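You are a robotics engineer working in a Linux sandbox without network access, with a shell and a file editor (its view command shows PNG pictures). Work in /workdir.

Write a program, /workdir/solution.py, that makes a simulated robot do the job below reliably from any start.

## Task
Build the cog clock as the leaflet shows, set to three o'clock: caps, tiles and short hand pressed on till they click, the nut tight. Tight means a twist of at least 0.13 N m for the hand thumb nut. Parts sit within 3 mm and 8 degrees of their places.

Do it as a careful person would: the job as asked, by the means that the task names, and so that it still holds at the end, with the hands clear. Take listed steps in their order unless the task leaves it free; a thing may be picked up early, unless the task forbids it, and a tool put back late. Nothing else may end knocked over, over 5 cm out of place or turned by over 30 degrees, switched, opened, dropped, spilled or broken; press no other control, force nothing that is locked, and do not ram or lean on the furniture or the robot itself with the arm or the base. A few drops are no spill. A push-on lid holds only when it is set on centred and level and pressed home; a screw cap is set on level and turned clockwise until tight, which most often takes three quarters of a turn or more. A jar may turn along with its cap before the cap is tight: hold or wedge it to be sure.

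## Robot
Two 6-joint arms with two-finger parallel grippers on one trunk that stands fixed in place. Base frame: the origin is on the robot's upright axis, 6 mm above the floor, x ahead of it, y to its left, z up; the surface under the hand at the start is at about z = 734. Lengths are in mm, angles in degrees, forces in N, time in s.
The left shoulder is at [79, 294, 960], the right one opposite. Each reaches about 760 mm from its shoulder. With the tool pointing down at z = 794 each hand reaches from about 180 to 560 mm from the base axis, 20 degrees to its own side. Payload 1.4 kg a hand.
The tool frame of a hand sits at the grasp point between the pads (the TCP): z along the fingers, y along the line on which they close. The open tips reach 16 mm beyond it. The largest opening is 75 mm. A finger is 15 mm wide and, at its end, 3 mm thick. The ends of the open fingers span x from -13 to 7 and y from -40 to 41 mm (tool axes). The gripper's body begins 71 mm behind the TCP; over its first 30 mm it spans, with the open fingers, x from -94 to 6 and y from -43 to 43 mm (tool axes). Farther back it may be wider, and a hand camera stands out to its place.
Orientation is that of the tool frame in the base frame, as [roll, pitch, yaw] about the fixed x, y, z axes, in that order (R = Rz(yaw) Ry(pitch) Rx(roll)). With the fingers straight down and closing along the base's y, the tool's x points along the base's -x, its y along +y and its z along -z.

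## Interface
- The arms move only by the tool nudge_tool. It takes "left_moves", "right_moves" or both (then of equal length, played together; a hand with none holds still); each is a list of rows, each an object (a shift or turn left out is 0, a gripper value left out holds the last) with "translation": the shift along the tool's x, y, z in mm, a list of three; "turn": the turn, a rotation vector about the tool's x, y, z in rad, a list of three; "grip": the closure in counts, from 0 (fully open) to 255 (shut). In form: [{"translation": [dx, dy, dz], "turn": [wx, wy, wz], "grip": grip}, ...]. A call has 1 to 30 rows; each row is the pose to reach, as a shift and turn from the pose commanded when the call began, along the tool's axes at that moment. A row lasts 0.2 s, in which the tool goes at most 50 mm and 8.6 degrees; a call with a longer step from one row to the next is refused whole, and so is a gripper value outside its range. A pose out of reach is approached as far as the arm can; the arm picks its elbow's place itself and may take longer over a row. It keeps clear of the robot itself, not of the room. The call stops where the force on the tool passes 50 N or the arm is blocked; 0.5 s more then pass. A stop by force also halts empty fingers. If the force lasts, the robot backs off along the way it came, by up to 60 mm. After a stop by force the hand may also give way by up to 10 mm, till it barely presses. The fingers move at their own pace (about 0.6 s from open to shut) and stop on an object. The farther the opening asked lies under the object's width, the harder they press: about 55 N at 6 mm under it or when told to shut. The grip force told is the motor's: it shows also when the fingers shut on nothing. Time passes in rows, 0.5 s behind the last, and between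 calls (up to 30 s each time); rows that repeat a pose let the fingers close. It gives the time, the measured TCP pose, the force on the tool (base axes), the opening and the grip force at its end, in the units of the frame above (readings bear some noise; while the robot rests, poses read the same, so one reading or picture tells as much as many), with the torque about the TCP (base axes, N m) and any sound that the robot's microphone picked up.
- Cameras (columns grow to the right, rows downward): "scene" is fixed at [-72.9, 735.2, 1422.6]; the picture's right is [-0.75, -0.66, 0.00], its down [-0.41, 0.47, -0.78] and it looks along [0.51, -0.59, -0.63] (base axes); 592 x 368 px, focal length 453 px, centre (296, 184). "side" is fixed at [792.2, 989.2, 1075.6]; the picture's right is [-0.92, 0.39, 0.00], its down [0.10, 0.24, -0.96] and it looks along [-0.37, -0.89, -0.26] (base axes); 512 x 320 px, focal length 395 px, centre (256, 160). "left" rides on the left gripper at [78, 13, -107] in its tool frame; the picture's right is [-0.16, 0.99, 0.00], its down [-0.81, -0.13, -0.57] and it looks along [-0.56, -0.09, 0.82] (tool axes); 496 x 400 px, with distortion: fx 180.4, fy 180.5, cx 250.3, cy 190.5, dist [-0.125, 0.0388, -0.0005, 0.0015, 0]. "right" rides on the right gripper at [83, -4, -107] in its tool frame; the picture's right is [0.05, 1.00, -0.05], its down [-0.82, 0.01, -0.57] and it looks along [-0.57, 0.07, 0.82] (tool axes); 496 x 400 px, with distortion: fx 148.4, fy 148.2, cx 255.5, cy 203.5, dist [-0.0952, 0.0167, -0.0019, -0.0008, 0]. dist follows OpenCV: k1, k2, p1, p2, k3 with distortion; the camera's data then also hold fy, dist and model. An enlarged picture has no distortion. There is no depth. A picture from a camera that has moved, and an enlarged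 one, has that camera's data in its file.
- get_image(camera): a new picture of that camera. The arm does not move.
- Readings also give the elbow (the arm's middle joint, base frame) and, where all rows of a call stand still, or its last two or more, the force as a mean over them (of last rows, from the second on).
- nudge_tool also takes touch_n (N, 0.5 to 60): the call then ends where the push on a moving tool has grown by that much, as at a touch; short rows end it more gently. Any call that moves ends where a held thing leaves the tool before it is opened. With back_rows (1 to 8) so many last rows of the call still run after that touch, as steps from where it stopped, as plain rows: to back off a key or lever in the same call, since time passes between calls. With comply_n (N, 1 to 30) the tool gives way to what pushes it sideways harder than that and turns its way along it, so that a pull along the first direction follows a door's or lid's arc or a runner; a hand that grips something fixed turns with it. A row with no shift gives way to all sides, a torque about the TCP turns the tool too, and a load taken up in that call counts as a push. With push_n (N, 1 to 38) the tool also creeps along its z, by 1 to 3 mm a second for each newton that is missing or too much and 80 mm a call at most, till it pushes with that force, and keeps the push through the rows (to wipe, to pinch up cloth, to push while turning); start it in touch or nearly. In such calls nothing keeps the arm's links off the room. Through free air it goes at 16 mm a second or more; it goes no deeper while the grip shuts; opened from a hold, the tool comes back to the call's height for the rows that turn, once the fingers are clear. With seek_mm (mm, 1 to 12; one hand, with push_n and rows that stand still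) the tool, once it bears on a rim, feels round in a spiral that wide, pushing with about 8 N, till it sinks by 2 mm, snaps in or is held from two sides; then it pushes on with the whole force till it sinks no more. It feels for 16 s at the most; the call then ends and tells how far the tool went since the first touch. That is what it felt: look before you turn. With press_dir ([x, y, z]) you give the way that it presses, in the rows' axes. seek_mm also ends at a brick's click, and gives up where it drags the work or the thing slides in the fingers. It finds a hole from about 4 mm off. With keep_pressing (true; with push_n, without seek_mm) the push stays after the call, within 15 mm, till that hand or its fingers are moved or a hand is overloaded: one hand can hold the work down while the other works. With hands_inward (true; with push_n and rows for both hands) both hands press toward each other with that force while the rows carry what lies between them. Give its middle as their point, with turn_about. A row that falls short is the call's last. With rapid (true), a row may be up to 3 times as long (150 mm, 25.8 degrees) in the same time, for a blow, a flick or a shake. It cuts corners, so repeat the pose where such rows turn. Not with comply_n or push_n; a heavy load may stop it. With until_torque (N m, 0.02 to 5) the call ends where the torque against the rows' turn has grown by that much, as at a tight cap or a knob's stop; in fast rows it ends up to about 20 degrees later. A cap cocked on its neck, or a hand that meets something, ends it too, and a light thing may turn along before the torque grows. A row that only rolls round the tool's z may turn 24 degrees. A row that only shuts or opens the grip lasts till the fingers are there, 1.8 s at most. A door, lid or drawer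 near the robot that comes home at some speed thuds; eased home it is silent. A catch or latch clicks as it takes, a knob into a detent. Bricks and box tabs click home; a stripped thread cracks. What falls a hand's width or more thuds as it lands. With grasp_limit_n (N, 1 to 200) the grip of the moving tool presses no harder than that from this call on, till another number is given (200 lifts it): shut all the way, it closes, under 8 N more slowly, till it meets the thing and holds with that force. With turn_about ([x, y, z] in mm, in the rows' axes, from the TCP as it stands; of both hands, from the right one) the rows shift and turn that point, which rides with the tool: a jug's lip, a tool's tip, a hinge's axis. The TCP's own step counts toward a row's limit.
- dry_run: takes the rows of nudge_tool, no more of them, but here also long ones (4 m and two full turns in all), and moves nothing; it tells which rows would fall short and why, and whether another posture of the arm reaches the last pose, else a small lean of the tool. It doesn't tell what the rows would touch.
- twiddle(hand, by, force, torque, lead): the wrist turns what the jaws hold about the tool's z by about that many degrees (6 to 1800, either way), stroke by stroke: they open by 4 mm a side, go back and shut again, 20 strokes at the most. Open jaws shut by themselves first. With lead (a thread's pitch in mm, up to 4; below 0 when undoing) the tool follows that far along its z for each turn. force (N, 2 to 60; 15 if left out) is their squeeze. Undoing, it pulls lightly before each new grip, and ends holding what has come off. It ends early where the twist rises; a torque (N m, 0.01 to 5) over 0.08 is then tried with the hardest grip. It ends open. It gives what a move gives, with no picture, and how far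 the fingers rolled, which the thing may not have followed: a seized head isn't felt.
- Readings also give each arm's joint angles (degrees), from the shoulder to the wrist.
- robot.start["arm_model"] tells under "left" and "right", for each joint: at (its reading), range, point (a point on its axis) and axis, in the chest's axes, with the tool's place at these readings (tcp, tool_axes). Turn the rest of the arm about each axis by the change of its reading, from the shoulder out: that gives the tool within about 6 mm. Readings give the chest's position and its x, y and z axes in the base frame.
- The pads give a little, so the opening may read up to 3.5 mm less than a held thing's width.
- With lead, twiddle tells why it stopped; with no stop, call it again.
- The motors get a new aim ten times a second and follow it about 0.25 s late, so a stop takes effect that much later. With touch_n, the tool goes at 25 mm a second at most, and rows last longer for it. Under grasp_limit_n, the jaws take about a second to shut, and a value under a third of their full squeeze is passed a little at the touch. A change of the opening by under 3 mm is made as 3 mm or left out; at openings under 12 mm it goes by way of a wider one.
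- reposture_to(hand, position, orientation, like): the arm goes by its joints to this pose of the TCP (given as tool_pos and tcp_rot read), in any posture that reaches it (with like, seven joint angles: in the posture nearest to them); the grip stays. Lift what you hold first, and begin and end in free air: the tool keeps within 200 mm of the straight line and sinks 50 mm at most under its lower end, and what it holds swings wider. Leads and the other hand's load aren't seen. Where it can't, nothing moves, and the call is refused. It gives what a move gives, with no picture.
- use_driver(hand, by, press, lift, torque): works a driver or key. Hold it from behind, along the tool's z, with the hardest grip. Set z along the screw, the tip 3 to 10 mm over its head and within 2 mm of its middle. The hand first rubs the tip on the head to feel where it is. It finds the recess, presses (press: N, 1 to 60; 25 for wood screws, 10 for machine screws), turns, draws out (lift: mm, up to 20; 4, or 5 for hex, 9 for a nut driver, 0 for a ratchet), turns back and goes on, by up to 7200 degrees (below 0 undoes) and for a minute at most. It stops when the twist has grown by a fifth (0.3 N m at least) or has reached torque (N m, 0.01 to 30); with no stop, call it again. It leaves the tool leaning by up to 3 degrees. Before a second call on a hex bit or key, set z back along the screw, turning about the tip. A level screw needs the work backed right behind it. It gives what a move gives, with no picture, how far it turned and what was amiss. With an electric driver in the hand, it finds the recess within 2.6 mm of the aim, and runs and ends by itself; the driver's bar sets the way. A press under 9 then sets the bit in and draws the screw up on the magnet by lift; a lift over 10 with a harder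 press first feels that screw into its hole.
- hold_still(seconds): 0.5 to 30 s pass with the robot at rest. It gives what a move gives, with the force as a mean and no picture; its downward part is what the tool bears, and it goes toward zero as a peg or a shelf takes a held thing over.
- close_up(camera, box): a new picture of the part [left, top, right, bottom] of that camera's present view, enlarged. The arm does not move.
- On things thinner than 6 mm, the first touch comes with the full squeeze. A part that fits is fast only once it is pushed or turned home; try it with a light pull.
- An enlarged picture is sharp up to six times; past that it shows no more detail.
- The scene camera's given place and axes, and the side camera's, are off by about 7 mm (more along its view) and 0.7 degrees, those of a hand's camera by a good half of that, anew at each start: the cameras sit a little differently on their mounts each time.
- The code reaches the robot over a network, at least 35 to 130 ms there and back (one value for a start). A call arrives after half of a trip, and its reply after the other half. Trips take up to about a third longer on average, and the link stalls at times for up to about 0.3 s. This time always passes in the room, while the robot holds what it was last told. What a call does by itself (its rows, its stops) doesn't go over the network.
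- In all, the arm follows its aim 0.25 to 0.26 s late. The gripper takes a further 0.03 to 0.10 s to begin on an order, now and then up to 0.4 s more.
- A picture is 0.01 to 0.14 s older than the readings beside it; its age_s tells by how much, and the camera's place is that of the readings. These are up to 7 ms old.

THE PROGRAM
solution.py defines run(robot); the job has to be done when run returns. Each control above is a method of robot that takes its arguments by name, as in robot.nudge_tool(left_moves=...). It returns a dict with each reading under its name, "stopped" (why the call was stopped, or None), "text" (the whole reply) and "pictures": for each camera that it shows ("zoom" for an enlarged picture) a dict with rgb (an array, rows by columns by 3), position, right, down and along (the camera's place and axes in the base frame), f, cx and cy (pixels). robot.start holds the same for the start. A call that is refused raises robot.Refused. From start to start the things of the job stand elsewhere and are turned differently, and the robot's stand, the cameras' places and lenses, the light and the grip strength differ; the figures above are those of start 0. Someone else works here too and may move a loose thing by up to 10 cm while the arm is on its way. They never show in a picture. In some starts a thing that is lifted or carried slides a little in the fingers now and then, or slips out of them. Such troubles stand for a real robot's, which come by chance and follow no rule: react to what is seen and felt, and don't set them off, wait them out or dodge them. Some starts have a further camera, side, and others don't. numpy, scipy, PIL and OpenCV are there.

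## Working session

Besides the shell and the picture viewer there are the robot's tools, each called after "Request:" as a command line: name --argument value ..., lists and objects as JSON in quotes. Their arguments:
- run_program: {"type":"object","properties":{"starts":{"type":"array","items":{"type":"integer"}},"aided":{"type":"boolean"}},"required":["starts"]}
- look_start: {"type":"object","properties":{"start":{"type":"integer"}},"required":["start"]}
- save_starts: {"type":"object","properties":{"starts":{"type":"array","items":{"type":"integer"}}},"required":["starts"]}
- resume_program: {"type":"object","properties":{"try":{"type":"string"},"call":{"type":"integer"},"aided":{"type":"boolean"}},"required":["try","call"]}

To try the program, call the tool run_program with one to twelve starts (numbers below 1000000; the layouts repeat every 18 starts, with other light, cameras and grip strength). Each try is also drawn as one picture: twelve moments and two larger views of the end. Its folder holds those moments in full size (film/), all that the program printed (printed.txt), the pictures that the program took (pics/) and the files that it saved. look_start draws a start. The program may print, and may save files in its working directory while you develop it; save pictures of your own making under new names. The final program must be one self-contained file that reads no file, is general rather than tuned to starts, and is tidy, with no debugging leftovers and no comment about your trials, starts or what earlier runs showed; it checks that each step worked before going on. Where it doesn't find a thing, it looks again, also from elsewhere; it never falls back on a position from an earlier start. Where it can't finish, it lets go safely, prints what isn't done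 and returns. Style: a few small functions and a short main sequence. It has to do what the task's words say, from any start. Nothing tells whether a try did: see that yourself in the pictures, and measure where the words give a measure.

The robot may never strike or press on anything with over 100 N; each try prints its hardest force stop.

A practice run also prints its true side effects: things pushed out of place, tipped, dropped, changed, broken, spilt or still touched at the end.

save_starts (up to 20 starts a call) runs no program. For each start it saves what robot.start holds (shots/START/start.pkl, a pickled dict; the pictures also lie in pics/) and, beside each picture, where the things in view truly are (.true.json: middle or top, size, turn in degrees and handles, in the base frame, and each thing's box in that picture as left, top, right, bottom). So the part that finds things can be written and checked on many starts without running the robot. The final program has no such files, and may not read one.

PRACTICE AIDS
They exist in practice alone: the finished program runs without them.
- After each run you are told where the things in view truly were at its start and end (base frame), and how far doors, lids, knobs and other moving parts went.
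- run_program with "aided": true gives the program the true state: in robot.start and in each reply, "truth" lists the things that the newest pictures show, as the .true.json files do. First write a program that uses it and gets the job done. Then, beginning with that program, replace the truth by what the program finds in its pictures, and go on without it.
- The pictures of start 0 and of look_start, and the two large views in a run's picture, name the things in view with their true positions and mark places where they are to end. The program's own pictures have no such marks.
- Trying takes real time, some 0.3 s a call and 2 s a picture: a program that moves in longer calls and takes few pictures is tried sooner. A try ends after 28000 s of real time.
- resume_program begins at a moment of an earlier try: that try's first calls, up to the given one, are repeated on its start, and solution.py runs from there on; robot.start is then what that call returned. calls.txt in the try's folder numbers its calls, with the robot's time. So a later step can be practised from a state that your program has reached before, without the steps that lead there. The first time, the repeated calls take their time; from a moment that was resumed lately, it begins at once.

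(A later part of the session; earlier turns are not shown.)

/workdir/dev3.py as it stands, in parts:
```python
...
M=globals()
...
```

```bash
        known = [wide.project(apply(part.pose, part.points)) for part in bench.parts
                 if part.pose is not None and not part.done]
        if all(part.pose is not None for part in wanted):
            break
        if on_panel and all(part.last_seen is None for part in wanted):
            continue
        if x < 520 and y < 230 + 20 * effort and all(norm(pixels - pixel).min() > 7 for pixels in known):
            identify(arm.look(spot, 75), bench, spot, effort > 0)
    return [wide]


def stretches(bench):
    """The middles of stretches that cover the bench, in a line from its right to its left."""
    return apply(bench.mat_pose, [(x, y * (-1) ** column * (1 if x else 1.4), 0)
                                  for column, x in enumerate((330, 170, 0, -170, -330)) for y in (-115, 115)])


def survey(arms, bench):
    find_mat([view for centre in stretches(bench) for view in scan(arms, centre, bench.parts, 0)], bench)


def search(arms, part):
    """Looks for a part where it was last seen, and then everywhere."""
    bench, centres = arms[0].bench, list(stretches(arms[0].bench))
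    if part.last_seen is not None:
        near = np.r_[part.last_seen[:2], bench.mat_pose[2, 3]]
        centres = sorted([near] + centres, key=lambda centre: norm(centre - near))
    for effort, centre in itertools.product((1, 2), centres):
        scan(arms, centre, [part], effort)
        if part.pose is not None:
            return
    raise Setback(f"the {part.name} is nowhere to be seen")

'''
open('src/j_find.py','w').write(s)
s=open('src/d_view.py').read().replace("return scores.max() / (len(rows) + 10), pose @ SPINS[scores.argmax()]","return pose @ SPINS[scores.argmax()]").replace('"""Turns the shape about its own axis: (score, best pose)."""','"""The pose, turned about the shape\'s own axis to where it matches best."""')
open('src/d_view.py','w').write(s)
E
cat > src/k_plan.py <<'E'

# ---------------------------------------------------------------- choosing grips

def tumbled(part):
    return part.pose is not None and tilt(part.pose) > 55


def grips(part, any_way=False):
    """Poses of the tool in the part's frame, by heading and lean, with the fingertips just above its foot."""
    def grip(heading, lean):
        x, sine = np.clip(lean / 8 - 1, -6, 4), np.sin(np.radians(lean))
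        if any_way:
            return shift(part.middle) @ tool_attitude(heading, lean) @ shift(1, 0, 1 - FINGERTIP)
        rise = part.collar + max((5 - x) * sine, (-8 - x) * sine)
        return shift(rise * Z) @ tool_attitude(heading, lean) @ shift(-x, 0, -FINGERTIP)

    headings = {"tile": range(0, 360, 90), "hand": (0, 20, 40, 140, 160, 180, 200, 220, 320, 340)}
    return np.array([[grip(heading, lean) for lean in (range(-180, 180, 5) if any_way else range(-40, 61, 5))]
                     for heading in headings.get(part.kind, range(0, 360, 15))])


def width(part, grip):
    return part.sides[abs(grip[..., :2, 1]).argmax(-1)]


def strain(arm, tools):
    """How awkward each pose of the tool is for the arm; infinite where it cannot be had."""
    angles, margin = arm.linkage.solve(tools.reshape(-1, 4, 4))
    lean = angle(-tools[..., 2, :3].reshape(-1, 3), np.array([.14, 0, 1]))
    cost = (lean / 20) ** 2 + (np.maximum(55 - angles[:, 2], 0) / 16) ** 2 + (angles[:, 5] / 120) ** 2
    return np.where((margin > 2) & (lean < 50), cost + 4 / np.maximum(margin, 1), np.inf).reshape(tools.shape[:-2])


def trouble(arm, part, pose, holds):
    """The strain of each grip with the part at this pose, and the lack of room for it."""
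    tools, widths, bench = pose @ holds, width(part, holds), arm.bench
    cost = strain(arm, tools)
    for margin, most in ((1.5, np.inf), (6, 1)):
        relief = bench.relief(margin, part)
        for size in np.unique(widths):
            some = (widths == size) & (cost < np.inf)
            lack = np.maximum(-bench.headroom(relief, hand_points(size + PLAY, arm.mount), tools[some]), 0)
            cost[some] += np.minimum((lack / 3) ** 2, most)
    return cost


def seating_trouble(arm, part, holds):
    cost = 2 * trouble(arm, part, arm.bench.panel @ part.seat, holds)
    return cost.min(0) if part.round else cost


def resting_lean(holds):
    """The tool's lean for setting the part down, upright or else on its side, and by how much it will have to tip."""
    lean = np.degrees(np.arctan2(-holds[..., 2, 0], -holds[..., 2, 2]))
    lean = np.where(abs(lean) > 100, lean - 90 * np.sign(lean), lean)
    return np.clip(lean, -33, 47), abs(lean - np.clip(lean, -33, 47))


def choose_grip(arms, part, detour):
    """The best arm and grip for the part, and whether it can go to its seat without being set down on the way."""
    holds, plans = grips(part, tumbled(part)), []
    seatings = [np.array(99.) if tumbled(part) else seating_trouble(arm, part, holds) for arm in arms]
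    by_stages = min(seating.min() for seating in seatings) + detour + (resting_lean(holds)[1] / 8) ** 2
    for arm, seating in zip(arms, seatings):
        direct = (seating < by_stages) & (not tumbled(part))
        costs = trouble(arm, part, part.pose, holds) + np.where(direct, seating, by_stages)
        plans.append((costs.min(), arm, holds.reshape(-1, 4, 4)[costs.argmin()], direct.flat[costs.argmin()]))
    cost, *plan = min(plans, key=lambda plan: plan[0])
    if cost == np.inf:
        part.lose(part.pose)
        raise Setback(f"the {part.name} is out of reach")
    return plan


def choose_seat(arm):
    """The held part's pose on the panel; a round one is turned as suits the arm."""
    part, spins = arm.part, SPINS[::3] if arm.part.round else SPINS[:1]
    costs = trouble(arm, part, arm.bench.panel @ part.seat, spins @ inverse(arm.hold))
    return part.seat @ spins[costs.argmin()], costs.min()


def choose_rest(arms, arm):
    """A pose of the tool that sets the held part on the mat where it is easily taken again for its seat."""
    part, bench, holds = arm.part, arm.bench, grips(arm.part)
    carried = apply(arm.hold, np.vstack([part.points, part.points * [1, 1, 0]])[::3])
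    points = np.vstack([hand_points(arm.opening + PLAY, arm.mount), carried])
    attitude = tool_attitude(0, resting_lean(inverse(arm.hold))[0])
    above = shift(*-apply(attitude @ arm.hold, part.middle)[:2], -apply(attitude, points)[:, 2].min()) @ attitude
    spots = apply(bench.mat_pose, [(x, y, 0) for x in range(-320, 321, 20) for y in range(-140, 141, 20)])
    spots = spots[(bench.inset(spots) > 30) & (norm(spots - bench.panel[:3, 3]) > PANEL_RADIUS + 40)]
    places = (np.array([shift(spot) for spot in spots])[:, None] @ SPINS[::10]).reshape(-1, 4, 4)
    onward = []
    for taker in arms:
        seating = np.broadcast_to(seating_trouble(taker, part, holds), holds.shape[:2]).ravel()
        best = seating.argsort(kind="stable")[:24:3] if part.round else seating.argsort()[:6]
        tools = (places @ level(above @ arm.hold))[:, None] @ holds.reshape(-1, 4, 4)[best]
        onward.append((strain(taker, tools) + seating[best]).min(1))
    costs = strain(arm, places @ above) + np.min(onward, 0)
    best = costs.argsort()[:800]
    tools, costs = places[best] @ above, costs[best]
    for margin, weight in ((6, 10), (20, 1)):
        costs += weight * np.clip(-bench.headroom(bench.relief(margin, part), points, tools) - .5, 0, 2)
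    return tools[costs.argmin()]

E
sed -i 's/^WIDEST, FINGERTIP = 75, 16/WIDEST, FINGERTIP = 75, 16\nPLAY = 12  # how much wider than a part the jaws stand when they come for it or leave it/' src/f_hand.py
cat > src/l_handle.py <<'E'

# ---------------------------------------------------------------- taking parts and setting them down

def squared(part, hold):
    """The part's pose in the hand once the pads have centred it and turned it flush."""
    across = hold[1, :3] * [1, 1, 0]
    if part.kind == "tile":
        across = across * (abs(across) == abs(across).max())
    attitude = swing(hold[:3, :3] @ unit(across), Y) @ hold
    return at(apply(hold, part.middle) * [1, 0, 1], attitude) @ shift(-part.middle)


def check_grasp(arm):
    if arm.part and arm.opening < 1:
        part, arm.part = arm.part, None
        part.lose(arm.pose @ arm.hold)
        raise Setback(f"the {part.name} is not in the fingers")


def sight_held(arm):
    """Measures how the part sits in the fingers, and returns the picture."""
    check_grasp(arm)
    part = arm.part
    view = arm.look(apply(arm.pose @ arm.hold, part.middle), part.radius + 16)
    tool = view.pose @ inverse(arm.mount)
    quality, pose = match(view, part.shape, [tool @ arm.hold], 6, doubt=(3, 2))
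    if quality < .42:
        turned = [tool @ at(arm.hold[:3, 3], turn(tip * Y) @ arm.hold) for tip in range(-24, 25, 6)]
        guesses = [view.spin(part.shape, view.slide(part.hub, guess, 10, .6)[1]) for guess in turned if part.hub]
        quality, pose = match(view, part.shape, [pose] + turned + guesses, 10, doubt=(4, 3), tries=5)
    if quality < .22:
        raise Setback(f"the {part.name} does not sit right in the fingers")
    arm.hold = inverse(tool) @ pose
    return view


def approach(arms, part, detour):
    """Brings a hand over the part and makes sure of it from close by: (arm, grip, whether it suits the seat)."""
    for _ in range(4):
        if part.pose is None:
            search(arms, part)
        arm, grip, direct = choose_grip(arms, part, detour)
        arm.travel(shift(24 * Z) @ part.pose @ grip, jaws=width(part, grip) + PLAY)
        before = part.pose
        part.lose(before)
        identify(arm.look(part.last_seen, part.radius + 25), arm.bench, part.last_seen, True, credit=1)
        if part.pose is not None:
            spins = SPINS if part.round else SPINS[:1]
            spin = spins[np.trace((inverse(before) @ part.pose @ spins)[:, :3, :3], axis1=1, axis2=2).argmax()]
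            change = inverse(before) @ part.pose @ spin
            if norm(change[:3, 3]) < 12 and norm(turn_of(change)) < 10:
                return arm, spin @ grip, direct
    raise Setback(f"the {part.name} is hard to make out")


def pick(arm, part, grip):
    goal = part.pose @ grip
    arm.play(paced([arm.aim, shift(14 * Z) @ goal], 8) + paced([shift(14 * Z) @ goal, shift(-Z) @ goal], 5))
    arm.creep(goal)
    arm.hold = squared(part, inverse(arm.pose) @ part.pose)
    part.lose(part.pose)
    arm.grip(0)
    arm.part = part
    arm.glide(shift(18 * Z) @ arm.aim)
    sight_held(arm)


def let_go(arm):
    if arm.part:
        arm.part.lose(arm.pose @ arm.hold)
    arm.part = None
    arm.grip(min(arm.opening + PLAY, WIDEST))
    arm.glide(shift(22 * Z) @ arm.aim, 8)


def set_down(arms, arm):
    """Puts the held part on the mat, from where it can be taken with a better grip or by the other hand."""
    part, goal = arm.part, choose_rest(arms, arm)
    arm.travel(shift(8 * Z) @ goal)
    arm.glide(shift(-3 * Z) @ goal, 3)
    check_grasp(arm)
    pose = arm.pose @ arm.hold
    let_go(arm)
    part.pose = level(pose) if tilt(pose) < 35 else None


# ---------------------------------------------------------------- putting parts on the panel

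def track_panel(arm, *closer):
    """The panel's pose as this hand sees it now; closer pictures sharpen it."""
    bench, shape = arm.bench, arm.bench.dial()
    views = [arm.look(bench.panel[:3, 3], 150), *closer]
    for view in views if arm.part else []:
        view.cover(apply(arm.pose @ arm.hold, arm.part.points))
    quality, pose = match(views[0], shape, [bench.panel @ turn(by * Z) for by in (-2, 0, 2)], 10, (1.5, 4), tries=1)
    if quality < .3:
        rough = bench.panel
        for span in (40, 12):
            rough = fit_rim(views[0], rough, 114 * bench.scale, span)
        guesses = [guess @ turn(by * Z) for guess in (pose, rough) for by in range(-14, 15, 2)]
        quality, pose = match(views[0], shape, guesses, 6, (2, 5))
    if quality < .18 or tilt(pose) > 6:
        raise Setback("the panel is not to be made out")
    pose = fit(views, shape, pose, (1, 3), (4, 2))
    bench.move_panel(at((*pose[:2, 3], bench.panel[2, 3]), level(pose)))
    return pose


def sight_seat(arm, seat):
    """Where the seat is, and where the held part is from there."""
    place = track_panel(arm, sight_held(arm)) @ seat
    return place, (inverse(place) @ arm.pose @ arm.hold)[:3, 3]


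def thread_on(arm, seat):
    """Works the held part down its pin until it rests, and returns the tool's pose for the part fully home."""
    part, bias, misses = arm.part, np.zeros(2), 0
    rests_at = 5.5 if part.kind == "nut" else 3.6 if part.clicks else 2.5
    arm.travel(arm.bench.panel @ seat @ shift((part.pin + 7) * Z) @ inverse(arm.hold))
    arm.clicked = False
    place, error = sight_seat(arm, seat)
    while misses < 8:
        on_pin = error[2] < part.pin - 1.5 and norm(error[:2]) < 4.5
        height = error[2] if on_pin else part.pin
        aside = bias + polar(min(max(misses - 1, 0), 2.5), 2.4 * misses)[0]
        start, end = (place @ shift(*aside, z) @ inverse(arm.hold) for z in (height + 2, max(height - 7, -1)))
        arm.play(paced([arm.aim, start], 4) + arm.stirred(start, end))
        place, error = sight_seat(arm, seat)
        if error[2] < rests_at and norm(error[:2]) < 3.5:
            return place @ inverse(arm.hold)
        if error[2] > height - 2 or norm(error[:2]) > 4.5:
            bias, misses = np.clip(bias - .5 * error[:2], -3, 3), misses + 1
    raise Setback(f"the {part.name} does not go onto its pin")


def press(arm, home):
    """Pushes down harder and harder until it clicks."""
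    for force in (12, 22, 30, 36, 42):
        if arm.clicked or arm.reply["stopped"] or norm(arm.force) > 44:
            break
        arm.play([between(arm.aim, arm.loaded(home, force), share) for share in (.35, .7, 1)])
    arm.play([between(arm.aim, home, .5), home])


def press_from_above(arm, part):
    """Presses on the part's top with the fingertips; they straddle the spindle where it stands in the way."""
    top = apply(part.pose, 2 * part.middle)
    tools = np.array([shift(top) @ tool_attitude(heading, lean) @ shift(-min(lean / 2, 3), 0, -FINGERTIP)
                      for heading in range(0, 360, 15) for lean in range(0, 35, 5)])
    tool = inverse(arm.bench.panel) @ tools[strain(arm, tools).argmin()]
    arm.travel(arm.bench.panel @ shift(max(part.pin - 4, 8) * Z) @ tool, jaws=12 if part.hub else 0, settle=True)
    home = track_panel(arm) @ tool
    arm.glide(shift(2 * Z) @ home, 4)
    arm.creep(shift(3 * Z) @ home)
    press(arm, home)
    arm.glide(shift(25 * Z) @ home)


def confirm(arm, part, pose):
    """Checks that the part has stayed on its pin now that the fingers are off it."""
    view = arm.look(apply(pose, part.middle), part.radius + 20)
    guesses = [pose @ turn(droop * Y) for droop in ((0, 5, 10) if part.kind == "hand" else (0,))]
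    quality, pose = match(view, part.shape, guesses, 8, doubt=(4, 4))
    error = inverse(track_panel(arm) @ part.seat) @ pose
    if quality < .15 or norm(error[:2, 3]) > 5:
        raise Setback(f"the {part.name} has not stayed on its pin")


def mount(arm, seat):
    part = arm.part
    home = thread_on(arm, seat)
    if part.clicks:
        press(arm, home)
    pose = arm.pose @ arm.hold
    let_go(arm)
    confirm(arm, part, pose)
    part.pose, part.done = arm.bench.panel @ part.seat, True


def build_in(arms, part):
    """Fetches the part and puts it on its pin, starting afresh after each setback; returns the arm that did it."""
    for attempt in range(10):
        try:
            for arm in arms:
                check_grasp(arm)
                if arm.part:
                    set_down(arms, arm)
            arm, grip, direct = approach(arms, part, 4 + 2 * attempt)
            pick(arm, part, grip)
            seat, cost = choose_seat(arm)
            if direct and cost < 8 + attempt:
                mount(arm, seat)
                return arm
        except Setback as setback:
            print(f"Trying again: {setback}.")
    raise Setback(f"the {part.name} could not be put on")


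def click_home(arm, part):
    for _ in range(3):
        if not arm.clicked:
            press_from_above(arm, part)
    if not arm.clicked:
        print(f"No click was heard from the {part.name}.")


# ---------------------------------------------------------------- the nut

TIGHT = .24  # N m over the arm's own friction: well past the 0.13 asked for, and short of turning the panel


def nut_grip(panel, nut, heading, lean, rise):
    return at(apply(panel @ nut.seat, rise * Z), swing(Z, panel[:3, 2]) @ tool_attitude(heading, lean)) @ shift(
        -lean / 12, 0, -FINGERTIP)


def choose_stroke(arms, nut):
    """The arm, lean and headings, in clockwise order, for the longest easy stroke about the spindle."""
    plans = []
    for arm, lean, half in itertools.product(arms, range(5, 40, 5), (32, 48, 64)):
        headings = arm.linkage.heading(nut.pose[:3, 3]) + np.arange(half, -half - 1, -8)
        tools = np.array([nut_grip(arm.bench.panel, nut, heading, lean, 5) for heading in headings])
        plans.append((strain(arm, tools).max() + 120 / half, arm, lean, headings))
    return min(plans, key=lambda plan: plan[0])[1:]


def tighten(arms, nut):
    """Screws the nut down stroke by stroke, bearing on it to hold the panel, until the twist has risen enough."""
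    arm, lean, headings = choose_stroke(arms, nut)
    twists, turned, jaws = [], 0, nut.sides[0] + PLAY
    arm.travel(nut_grip(arm.bench.panel, nut, headings[0], lean, 22), jaws=jaws)
    while turned < 12 * 360:
        rise = max(6 - .7 * turned / 360, 2.5)
        panel = track_panel(arm)
        stroke = [nut_grip(panel, nut, heading, lean, rise) for heading in headings]
        arm.glide(stroke[0], 5)
        arm.creep(stroke[0])
        arm.grip(0, grasp_limit_n=35)
        for first in range(1, len(stroke), 4):
            arm.play([arm.loaded(pose, 7) for pose in stroke[first:first + 4]])
            twists, turned = twists + [arm.twist], turned + 32
            if arm.reply["stopped"]:
                break
            if arm.twist > np.median(twists) + TIGHT:
                arm.play([stroke[first + 3]])
                return let_go(arm)
        arm.play([arm.aim] + stroke[first + 3::-1], jaws)
    raise Setback("the nut does not come tight")


# ---------------------------------------------------------------- the job

def withdraw(arms):
    for arm in sorted(arms, key=lambda arm: arm.parked):
        for _ in range(3):
            try:
                check_grasp(arm)
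                if arm.part:
                    set_down(arms, arm)
                arm.park()
            except (Setback, arm.robot.Refused) as setback:
                print(f"While withdrawing: {setback}.")


def run(robot):
    bench = Bench()
    left, right = arms = [Arm(robot, side, bench) for side in ("left", "right")]
    left.partner, right.partner = right, left
    try:
        calibrate(arms, bench)
        survey(arms, bench)
        for part in bench.parts:
            arm = build_in(arms, part)
            if part.clicks:
                click_home(arm, part)
        tighten(arms, bench.parts[-1])
    except (Setback, robot.Refused) as setback:
        missing = [part.name for part in bench.parts if not part.done]
        print(f"Not done: {setback}. The nut is not tight; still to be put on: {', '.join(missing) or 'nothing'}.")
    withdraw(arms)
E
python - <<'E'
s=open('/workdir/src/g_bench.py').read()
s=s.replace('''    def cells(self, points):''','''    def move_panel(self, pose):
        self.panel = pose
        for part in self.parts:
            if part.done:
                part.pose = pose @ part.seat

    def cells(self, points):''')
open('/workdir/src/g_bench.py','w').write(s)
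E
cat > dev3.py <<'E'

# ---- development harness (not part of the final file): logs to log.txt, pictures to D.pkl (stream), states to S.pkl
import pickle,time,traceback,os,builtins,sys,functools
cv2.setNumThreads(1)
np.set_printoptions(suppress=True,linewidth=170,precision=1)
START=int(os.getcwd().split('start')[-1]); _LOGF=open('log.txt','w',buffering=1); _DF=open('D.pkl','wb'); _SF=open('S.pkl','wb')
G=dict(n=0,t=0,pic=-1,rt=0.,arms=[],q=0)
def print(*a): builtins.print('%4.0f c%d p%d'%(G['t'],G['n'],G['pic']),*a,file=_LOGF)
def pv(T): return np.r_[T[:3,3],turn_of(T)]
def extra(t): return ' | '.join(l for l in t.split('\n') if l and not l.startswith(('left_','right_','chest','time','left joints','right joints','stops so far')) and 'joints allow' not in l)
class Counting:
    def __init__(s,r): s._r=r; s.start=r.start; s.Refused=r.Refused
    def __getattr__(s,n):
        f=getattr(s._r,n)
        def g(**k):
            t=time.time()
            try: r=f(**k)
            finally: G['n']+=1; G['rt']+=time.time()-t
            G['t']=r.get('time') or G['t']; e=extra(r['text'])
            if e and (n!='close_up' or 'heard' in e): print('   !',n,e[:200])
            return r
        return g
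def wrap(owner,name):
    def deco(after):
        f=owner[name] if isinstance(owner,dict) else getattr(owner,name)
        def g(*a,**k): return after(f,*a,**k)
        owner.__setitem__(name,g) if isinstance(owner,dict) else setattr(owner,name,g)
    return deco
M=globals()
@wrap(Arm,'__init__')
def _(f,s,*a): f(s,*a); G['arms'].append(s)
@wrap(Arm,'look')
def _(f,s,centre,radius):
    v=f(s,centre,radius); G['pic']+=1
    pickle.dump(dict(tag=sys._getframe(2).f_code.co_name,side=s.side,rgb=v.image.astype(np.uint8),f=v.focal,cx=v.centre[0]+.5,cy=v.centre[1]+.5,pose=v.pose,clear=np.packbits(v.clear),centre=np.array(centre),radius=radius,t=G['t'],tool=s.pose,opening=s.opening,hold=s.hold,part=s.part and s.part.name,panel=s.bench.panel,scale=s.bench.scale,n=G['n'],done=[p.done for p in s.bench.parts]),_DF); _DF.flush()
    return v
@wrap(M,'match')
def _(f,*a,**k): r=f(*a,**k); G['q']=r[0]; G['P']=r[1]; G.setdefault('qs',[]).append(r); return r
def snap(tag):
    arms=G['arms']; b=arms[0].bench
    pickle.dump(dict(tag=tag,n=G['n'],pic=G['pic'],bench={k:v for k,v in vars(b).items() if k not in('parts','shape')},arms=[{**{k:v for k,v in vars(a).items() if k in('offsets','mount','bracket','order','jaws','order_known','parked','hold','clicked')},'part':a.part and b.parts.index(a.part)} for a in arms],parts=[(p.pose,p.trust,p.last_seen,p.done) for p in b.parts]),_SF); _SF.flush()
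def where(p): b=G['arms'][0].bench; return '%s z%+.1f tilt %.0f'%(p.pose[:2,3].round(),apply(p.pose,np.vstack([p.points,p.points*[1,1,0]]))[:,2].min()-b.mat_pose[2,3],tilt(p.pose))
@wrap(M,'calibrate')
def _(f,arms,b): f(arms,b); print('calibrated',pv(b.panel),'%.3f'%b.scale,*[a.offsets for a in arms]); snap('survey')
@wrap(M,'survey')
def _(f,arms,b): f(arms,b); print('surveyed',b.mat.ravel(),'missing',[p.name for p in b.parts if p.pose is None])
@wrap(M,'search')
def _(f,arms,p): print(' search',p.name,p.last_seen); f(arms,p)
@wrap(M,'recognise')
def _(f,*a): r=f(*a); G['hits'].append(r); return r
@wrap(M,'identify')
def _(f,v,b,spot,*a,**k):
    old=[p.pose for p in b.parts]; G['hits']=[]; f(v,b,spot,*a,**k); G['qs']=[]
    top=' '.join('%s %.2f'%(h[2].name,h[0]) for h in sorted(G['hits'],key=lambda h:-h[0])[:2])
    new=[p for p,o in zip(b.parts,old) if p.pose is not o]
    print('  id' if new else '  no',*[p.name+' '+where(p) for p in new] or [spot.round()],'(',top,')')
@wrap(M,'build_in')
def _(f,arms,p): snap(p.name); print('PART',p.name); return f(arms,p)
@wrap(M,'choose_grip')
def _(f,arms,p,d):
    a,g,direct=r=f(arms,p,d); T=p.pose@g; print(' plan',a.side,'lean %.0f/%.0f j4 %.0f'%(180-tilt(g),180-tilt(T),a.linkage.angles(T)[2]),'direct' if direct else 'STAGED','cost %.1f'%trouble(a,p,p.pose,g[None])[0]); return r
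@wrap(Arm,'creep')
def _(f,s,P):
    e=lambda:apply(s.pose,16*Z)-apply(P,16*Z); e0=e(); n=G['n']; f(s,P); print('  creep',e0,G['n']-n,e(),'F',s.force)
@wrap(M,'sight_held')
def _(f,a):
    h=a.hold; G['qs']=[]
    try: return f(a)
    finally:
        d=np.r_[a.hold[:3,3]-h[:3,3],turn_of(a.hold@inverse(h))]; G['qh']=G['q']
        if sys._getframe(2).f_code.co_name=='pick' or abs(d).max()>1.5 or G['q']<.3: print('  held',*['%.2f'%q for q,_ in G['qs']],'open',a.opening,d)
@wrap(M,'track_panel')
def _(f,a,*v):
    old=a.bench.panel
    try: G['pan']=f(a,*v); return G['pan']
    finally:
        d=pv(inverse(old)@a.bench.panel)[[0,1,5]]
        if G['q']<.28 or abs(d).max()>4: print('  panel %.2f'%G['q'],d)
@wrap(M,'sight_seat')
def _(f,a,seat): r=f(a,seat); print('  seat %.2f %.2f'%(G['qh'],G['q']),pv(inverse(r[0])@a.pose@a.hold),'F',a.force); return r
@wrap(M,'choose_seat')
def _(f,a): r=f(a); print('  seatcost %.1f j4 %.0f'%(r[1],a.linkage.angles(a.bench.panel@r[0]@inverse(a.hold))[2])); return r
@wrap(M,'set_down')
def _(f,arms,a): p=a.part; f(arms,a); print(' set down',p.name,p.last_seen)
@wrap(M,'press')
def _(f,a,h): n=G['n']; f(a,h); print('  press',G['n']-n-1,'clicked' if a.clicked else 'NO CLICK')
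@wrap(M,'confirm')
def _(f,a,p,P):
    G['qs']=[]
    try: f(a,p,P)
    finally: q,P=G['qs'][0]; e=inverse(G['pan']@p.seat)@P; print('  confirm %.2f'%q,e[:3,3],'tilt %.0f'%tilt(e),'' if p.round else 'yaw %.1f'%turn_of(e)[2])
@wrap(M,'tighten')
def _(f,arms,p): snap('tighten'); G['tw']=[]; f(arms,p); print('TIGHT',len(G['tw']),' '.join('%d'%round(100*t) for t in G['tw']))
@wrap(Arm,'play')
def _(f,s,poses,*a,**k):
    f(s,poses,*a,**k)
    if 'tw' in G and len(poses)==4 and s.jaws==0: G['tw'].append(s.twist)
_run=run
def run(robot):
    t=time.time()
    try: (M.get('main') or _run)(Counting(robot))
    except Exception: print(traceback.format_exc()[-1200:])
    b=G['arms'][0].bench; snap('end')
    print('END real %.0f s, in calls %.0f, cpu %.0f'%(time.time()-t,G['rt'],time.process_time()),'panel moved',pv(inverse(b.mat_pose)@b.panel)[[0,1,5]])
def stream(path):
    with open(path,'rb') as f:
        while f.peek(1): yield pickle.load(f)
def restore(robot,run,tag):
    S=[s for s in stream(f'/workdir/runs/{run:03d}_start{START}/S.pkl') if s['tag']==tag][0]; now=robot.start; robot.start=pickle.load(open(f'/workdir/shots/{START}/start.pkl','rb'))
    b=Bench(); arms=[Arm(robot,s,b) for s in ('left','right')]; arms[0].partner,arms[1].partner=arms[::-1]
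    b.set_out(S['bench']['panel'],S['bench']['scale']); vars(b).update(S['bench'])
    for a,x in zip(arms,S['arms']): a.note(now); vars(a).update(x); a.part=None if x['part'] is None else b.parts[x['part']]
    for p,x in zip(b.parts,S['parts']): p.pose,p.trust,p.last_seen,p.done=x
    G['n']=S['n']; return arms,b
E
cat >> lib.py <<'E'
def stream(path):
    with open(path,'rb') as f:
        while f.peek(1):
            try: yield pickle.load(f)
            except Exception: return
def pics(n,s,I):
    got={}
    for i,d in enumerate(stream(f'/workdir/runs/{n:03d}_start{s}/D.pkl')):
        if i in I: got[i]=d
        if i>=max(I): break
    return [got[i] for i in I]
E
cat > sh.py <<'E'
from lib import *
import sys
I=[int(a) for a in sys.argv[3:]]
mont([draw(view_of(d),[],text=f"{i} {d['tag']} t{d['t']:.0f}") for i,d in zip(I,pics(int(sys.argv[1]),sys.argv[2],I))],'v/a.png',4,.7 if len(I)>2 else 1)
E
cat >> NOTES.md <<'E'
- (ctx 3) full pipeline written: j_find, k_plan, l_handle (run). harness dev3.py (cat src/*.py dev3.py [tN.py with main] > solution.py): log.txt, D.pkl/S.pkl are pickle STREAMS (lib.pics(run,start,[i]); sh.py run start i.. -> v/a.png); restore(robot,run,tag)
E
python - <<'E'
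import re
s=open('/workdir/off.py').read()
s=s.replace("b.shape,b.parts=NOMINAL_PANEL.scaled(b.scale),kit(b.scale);","b.set_out(b.panel,b.scale);")
a=s.index("        c,a,g=direct_plan"); b=s.index("    print(st,b.panel")
s=s[:a]+"""        try: a,g,d=choose_grip(arms,p,4)
        except Setback: out.append('--'); continue
        c=trouble(a,p,p.pose,g[None])[0]; a.part,a.hold=p,inverse(g)
        if not d: T=choose_rest(arms,a); p.pose=level(T@a.hold); a2,g2,d2=choose_grip(arms,p,6); out.append('[%s%.0f>%s%.0f%s]'%(a.side[0],c,a2.side[0],180-tilt(g2),'' if d2 else '!'))
        else: out.append('%s%.0f:%.0f+%.0f'%(a.side[0],180-tilt(g),c,choose_seat(a)[1]))
        a.part=None; p.pose=b.panel@p.seat; p.done=True
"""+s[b:]
s=s.replace("for st in range(18)","for st in (0,1,2,5,8,11)")
open('/workdir/off.py','w').write(s)
E
python off.py
```

```text
0 [507. 174.] l20:1+0 l10:0+0 l10:0+0 l30:1+1 l10:0+0 l15:0+0 l10:0+0 [r0>l10] ? [r0>l10] l20:4+0 l10:0+0 l25:1+1 l25:1+1 [l252>l10] l25:1+1 10.1s
1 [492. 166.] [l5>l10] l10:0+0 l15:0+0 l10:0+0 l10:0+0 l10:0+0 l10:0+0 [r1>l10] l25:1+1 [r0>l10] [r1>l10] l15:0+0 [r0>l20] l15:9+0 l30:3+2 l10:0+0 12.3s
2 [537. -25.] l30:3+1 [l0>r20] l25:2+1 l30:1+1 l20:0+0 l35:2+2 r15:0+0 l20:0+0 ? l15:1+0 r10:0+0 r15:0+1 [r0>r40] [r0>r25] [r3>r25] r25:1+1 10.7s
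5 [407.  -9.] l20:1+0 l15:0+0 l10:6+0 l10:0+0 l10:0+0 l10:6+0 r5:0+0 l10:0+0 r10:0+0 r15:0+0 r10:1+1 r5:0+0 [r4>l20] r5:1+0 r10:11+0 r5:0+0 9.8s
8 [522.  80.] l25:2+1 l20:0+1 l15:1+0 l15:0+0 l10:0+0 l20:0+1 r25:1+1 [r1>l10] l20:0+1 [r0>l10] [r1>r15] [r0>r20] [r0>l30] l25:1+2 [r5>l15] [r0>l15] 14.6s
11 [529. 133.] l10:0+0 l20:0+0 l15:0+0 l20:0+0 l10:0+0 l20:11+0 l25:2+1 l15:1+0 l20:0+1 [r0>l10] r25:3+2 [r1>l20] [r0>l30] [r10>l10] [r5>l15] ? 11.8s
```

```bash
cd /workdir && python - <<'E'
s=open('dev3.py').read()
s=s.replace("""            t=time.time()
            try: r=f(**k)""","""            t=time.time()
            if t-T0>M.get('LIMIT',3600): raise TimeoutError
            try: r=f(**k)""").replace("G=dict(n=0,","T0=time.time(); G=dict(n=0,")
open('dev3.py','w').write(s)
E
cat src/*.py dev3.py > solution.py; echo "LIMIT=600" >> solution.py
```

```text
(no output)
```

Request:
run_program --starts '[1,5,8,9]'

```text
start 1: the program ran to its end; ended at 471 s after 324 calls; force stops 0; side effects: none; picture: runs/018_start1/film.png
truly, at the start (base frame, mm): copper cog wheel middle [555.0, 480.0, 750.0], turned 67.0 degrees; silver cog wheel middle [358.0, 378.0, 750.0], turned -29.0 degrees; teal cog wheel middle [702.0, 428.0, 740.0], turned 158.0 degrees; gold cog wheel middle [320.0, 505.0, 750.0], turned 158.0 degrees; red cog wheel middle [417.0, 476.0, 750.0], turned 46.0 degrees; blue cog wheel middle [483.0, 378.0, 750.0], turned 83.0 degrees; long clock hand middle [632.0, 18.0, 749.0], turned -45.0 degrees; arbor cap middle [471.0, 7.0, 750.0], turned -25.0 degrees; arbor cap middle [601.0, -196.0, 750.0], turned -141.0 degrees; arbor cap middle [477.0, -93.0, 750.0], turned 132.0 degrees; number twelve tile middle [404.0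, -194.0, 749.0], turned -70.0 degrees; number three tile middle [371.0, -112.0, 749.0], turned -18.0 degrees; number six tile middle [526.0, -6.0, 749.0], turned 125.0 degrees; number nine tile middle [490.0, -159.0, 749.0], turned 141.0 degrees; short clock hand middle [336.0, -33.0, 738.0], turned -87.0 degrees; hand thumb nut middle [347.0, 122.0, 749.0], turned 161.0 degrees
truly, at the end (base frame, mm): copper cog wheel middle [511.0, 208.0, 777.0], turned 41.0 degrees; silver cog wheel middle [518.0, 128.0, 777.0], turned -67.0 degrees; teal cog wheel middle [445.0, 162.0, 777.0], turned 120.0 degrees; gold cog wheel middle [537.0, 171.0, 789.0], turned 101.0 degrees; red cog wheel middle [464.0, 204.0, 789.0], turned 0.0 degrees; blue cog wheel middle [471.0, 124.0, 789.0], turned 53.0 degrees; long clock hand middle [632.0, 18.0, 749.0], turned -45.0 degrees; arbor cap middle [471.0, 7.0, 750.0], turned -25.0 degrees; arbor cap middle [601.0, -196.0, 750.0], turned -141.0 degrees; arbor cap middle [477.0, -93.0, 750.0], turned 132.0 degrees; number twelve tile middle [404.0, -194.0, 749.0], turned -70.0 degrees; number three tile middle [371.0, -112.0, 749.0], turned -18.0 degrees; number six tile middle [526.0, -6.0, 749.0], turned 125.0 degrees; number nine tile middle [490.0, -159.0, 749.0], turned 141.0 degrees; short clock hand middle [336.0, -33.0, 738.0], turned -87.0 degrees; hand thumb nut middle [347.0, 122.0, 749.0], turned 161.0 degrees

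start 5: the program ran to its end; ended at 431 s after 281 calls; force stops 0; side effects: cogs blue is still touched; cogs cap1 is still touched; picture: runs/018_start5/film.png
truly, at the start (base frame, mm): copper cog wheel middle [253.0, 161.0, 760.0], turned 84.0 degrees; silver cog wheel middle [457.0, 330.0, 764.0], turned -25.0 degrees; teal cog wheel middle [615.0, 230.0, 753.0], turned -37.0 degrees; gold cog wheel middle [265.0, 232.0, 761.0], turned -6.0 degrees; red cog wheel middle [318.0, 299.0, 764.0], turned -94.0 degrees; blue cog wheel middle [439.0, 215.0, 764.0], turned -19.0 degrees; long clock hand middle [555.0, -276.0, 759.0], turned 6.0 degrees; arbor cap middle [303.0, -324.0, 764.0], turned -131.0 degrees; arbor cap middle [255.0, -162.0, 764.0], turned -170.0 degrees; arbor cap middle [345.0, -339.0, 764.0], turned -2.0 degrees; number twelve tile middle [218.0, -358.0, 756.0], turned 109.0 degrees; number three tile middle [307.0, -249.0, 763.0], turned 180.0 degrees; number six tile middle [263.0, -210.0, 763.0], turned 95.0 degrees; number nine tile middle [336.0, -279.0, 763.0], turned 174.0 degrees; short clock hand middle [352.0, -166.0, 763.0], turned -5.0 degrees; hand thumb nut middle [254.0, -289.0, 763.0], turned -8.0 degrees
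truly, at the end (base frame, mm): copper cog wheel middle [438.0, 28.0, 791.0], turned -176.0 degrees; silver cog wheel middle [435.0, -52.0, 791.0], turned -68.0 degrees; teal cog wheel middle [367.0, -10.0, 791.0], turned -74.0 degrees; gold cog wheel middle [459.0, -13.0, 803.0], turned 135.0 degrees; red cog wheel middle [392.0, 30.0, 803.0], turned -141.0 degrees; blue cog wheel middle [389.0, -51.0, 804.0], turned -44.0 degrees; long clock hand middle [555.0, -276.0, 759.0], turned 6.0 degrees; arbor cap middle [303.0, -324.0, 764.0], turned -131.0 degrees; arbor cap middle [382.0, -55.0, 816.0], turned 148.0 degrees; number twelve tile middle [218.0, -358.0, 756.0], turned 109.0 degrees; number three tile middle [307.0, -249.0, 763.0], turned 180.0 degrees; number six tile middle [263.0, -210.0, 763.0], turned 95.0 degrees; number nine tile middle [336.0, -279.0, 763.0], turned 174.0 degrees; short clock hand middle [352.0, -166.0, 763.0], turned -5.0 degrees; hand thumb nut middle [254.0, -289.0, 763.0], turned -8.0 degrees; clock panel middle [423.0, -12.0, 802.0], turned -92.0 degrees

start 8: the program ran to its end; ended at 448 s after 322 calls; force stops 0; side effects: none; picture: runs/018_start8/film.png
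truly, at the start (base frame, mm): copper cog wheel middle [344.0, 132.0, 744.0], turned 7.0 degrees; silver cog wheel middle [574.0, 438.0, 748.0], turned 150.0 degrees; teal cog wheel middle [644.0, 266.0, 748.0], turned 64.0 degrees; gold cog wheel middle [502.0, 250.0, 748.0], turned -104.0 degrees; red cog wheel middle [382.0, 319.0, 748.0], turned -104.0 degrees; blue cog wheel middle [588.0, 371.0, 748.0], turned 142.0 degrees; long clock hand middle [677.0, -134.0, 749.0], turned -167.0 degrees; arbor cap middle [509.0, -288.0, 748.0], turned 136.0 degrees; arbor cap middle [642.0, -235.0, 748.0], turned 170.0 degrees; arbor cap middle [390.0, -55.0, 748.0], turned -114.0 degrees; number twelve tile middle [443.0, -252.0, 747.0], turned 114.0 degrees; number three tile middle [551.0, -111.0, 747.0], turned 116.0 degrees; number six tile middle [598.0, -308.0, 741.0], turned 9.0 degrees; number nine tile middle [509.0, -146.0, 747.0], turned -6.0 degrees; short clock hand middle [379.0, -148.0, 747.0], turned 151.0 degrees; hand thumb nut middle [490.0, -203.0, 747.0], turned -37.0 degrees
truly, at the end (base frame, mm): copper cog wheel middle [540.0, 125.0, 776.0], turned 18.0 degrees; silver cog wheel middle [548.0, 41.0, 776.0], turned 108.0 degrees; teal cog wheel middle [472.0, 76.0, 776.0], turned 42.0 degrees; gold cog wheel middle [568.0, 85.0, 789.0], turned -114.0 degrees; red cog wheel middle [492.0, 120.0, 789.0], turned -127.0 degrees; blue cog wheel middle [500.0, 37.0, 789.0], turned 102.0 degrees; long clock hand middle [677.0, -134.0, 749.0], turned -167.0 degrees; arbor cap middle [509.0, -288.0, 748.0], turned 136.0 degrees; arbor cap middle [642.0, -235.0, 748.0], turned 170.0 degrees; arbor cap middle [390.0, -55.0, 748.0], turned -114.0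 degrees; number twelve tile middle [443.0, -252.0, 747.0], turned 114.0 degrees; number three tile middle [551.0, -111.0, 747.0], turned 116.0 degrees; number six tile middle [598.0, -308.0, 741.0], turned 9.0 degrees; number nine tile middle [509.0, -146.0, 747.0], turned -6.0 degrees; short clock hand middle [379.0, -148.0, 747.0], turned 151.0 degrees; hand thumb nut middle [490.0, -203.0, 747.0], turned -37.0 degrees

start 9: the program ran to its end; ended at 430 s after 340 calls; force stops 0; side effects: cogs cap1 is still touched; picture: runs/018_start9/film.png
truly, at the start (base frame, mm): copper cog wheel middle [246.0, 302.0, 754.0], turned 107.0 degrees; silver cog wheel middle [468.0, 410.0, 756.0], turned -18.0 degrees; teal cog wheel middle [581.0, 270.0, 752.0], turned -52.0 degrees; gold cog wheel middle [314.0, 369.0, 756.0], turned 89.0 degrees; red cog wheel middle [400.0, 249.0, 756.0], turned 109.0 degrees; blue cog wheel middle [450.0, 324.0, 756.0], turned -69.0 degrees; long clock hand middle [595.0, -153.0, 754.0], turned 24.0 degrees; arbor cap middle [303.0, 43.0, 756.0], turned -107.0 degrees; arbor cap middle [365.0, -56.0, 756.0], turned 81.0 degrees; number twelve tile middle [400.0, -269.0, 755.0], turned -36.0 degrees; number three tile middle [292.0, -8.0, 755.0], turned -105.0 degrees; number six tile middle [427.0, -308.0, 751.0], turned 83.0 degrees; number nine tile middle [339.0, -269.0, 755.0], turned 104.0 degrees; short clock hand middle [458.0, -87.0, 755.0], turned 51.0 degrees; hand thumb nut middle [368.0, -135.0, 755.0], turned 143.0 degrees; clock panel middle [445.0, 74.0, 795.0], turned -85.0 degrees
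truly, at the end (base frame, mm): copper cog wheel middle [455.0, 117.0, 784.0], turned 113.0 degrees; silver cog wheel middle [463.0, 34.0, 784.0], turned -61.0 degrees; teal cog wheel middle [387.0, 69.0, 784.0], turned -79.0 degrees; gold cog wheel middle [483.0, 78.0, 796.0], turned 65.0 degrees; red cog wheel middle [407.0, 113.0, 796.0], turned 89.0 degrees; blue cog wheel middle [415.0, 30.0, 796.0], turned -109.0 degrees; long clock hand middle [595.0, -153.0, 754.0], turned 24.0 degrees; arbor cap middle [472.0, 300.0, 776.0], turned 29.0 degrees; arbor cap middle [365.0, -56.0, 756.0], turned 81.0 degrees; number twelve tile middle [400.0, -269.0, 755.0], turned -36.0 degrees; number three tile middle [292.0, -8.0, 755.0], turned -105.0 degrees; number six tile middle [427.0, -309.0, 751.0], turned 84.0 degrees; number nine tile middle [339.0, -269.0, 755.0], turned 104.0 degrees; short clock hand middle [458.0, -87.0, 755.0], turned 51.0 degrees; hand thumb nut middle [368.0, -135.0, 755.0], turned 143.0 degrees; clock panel middle [445.0, 74.0, 795.0], turned -85.0 degrees
```

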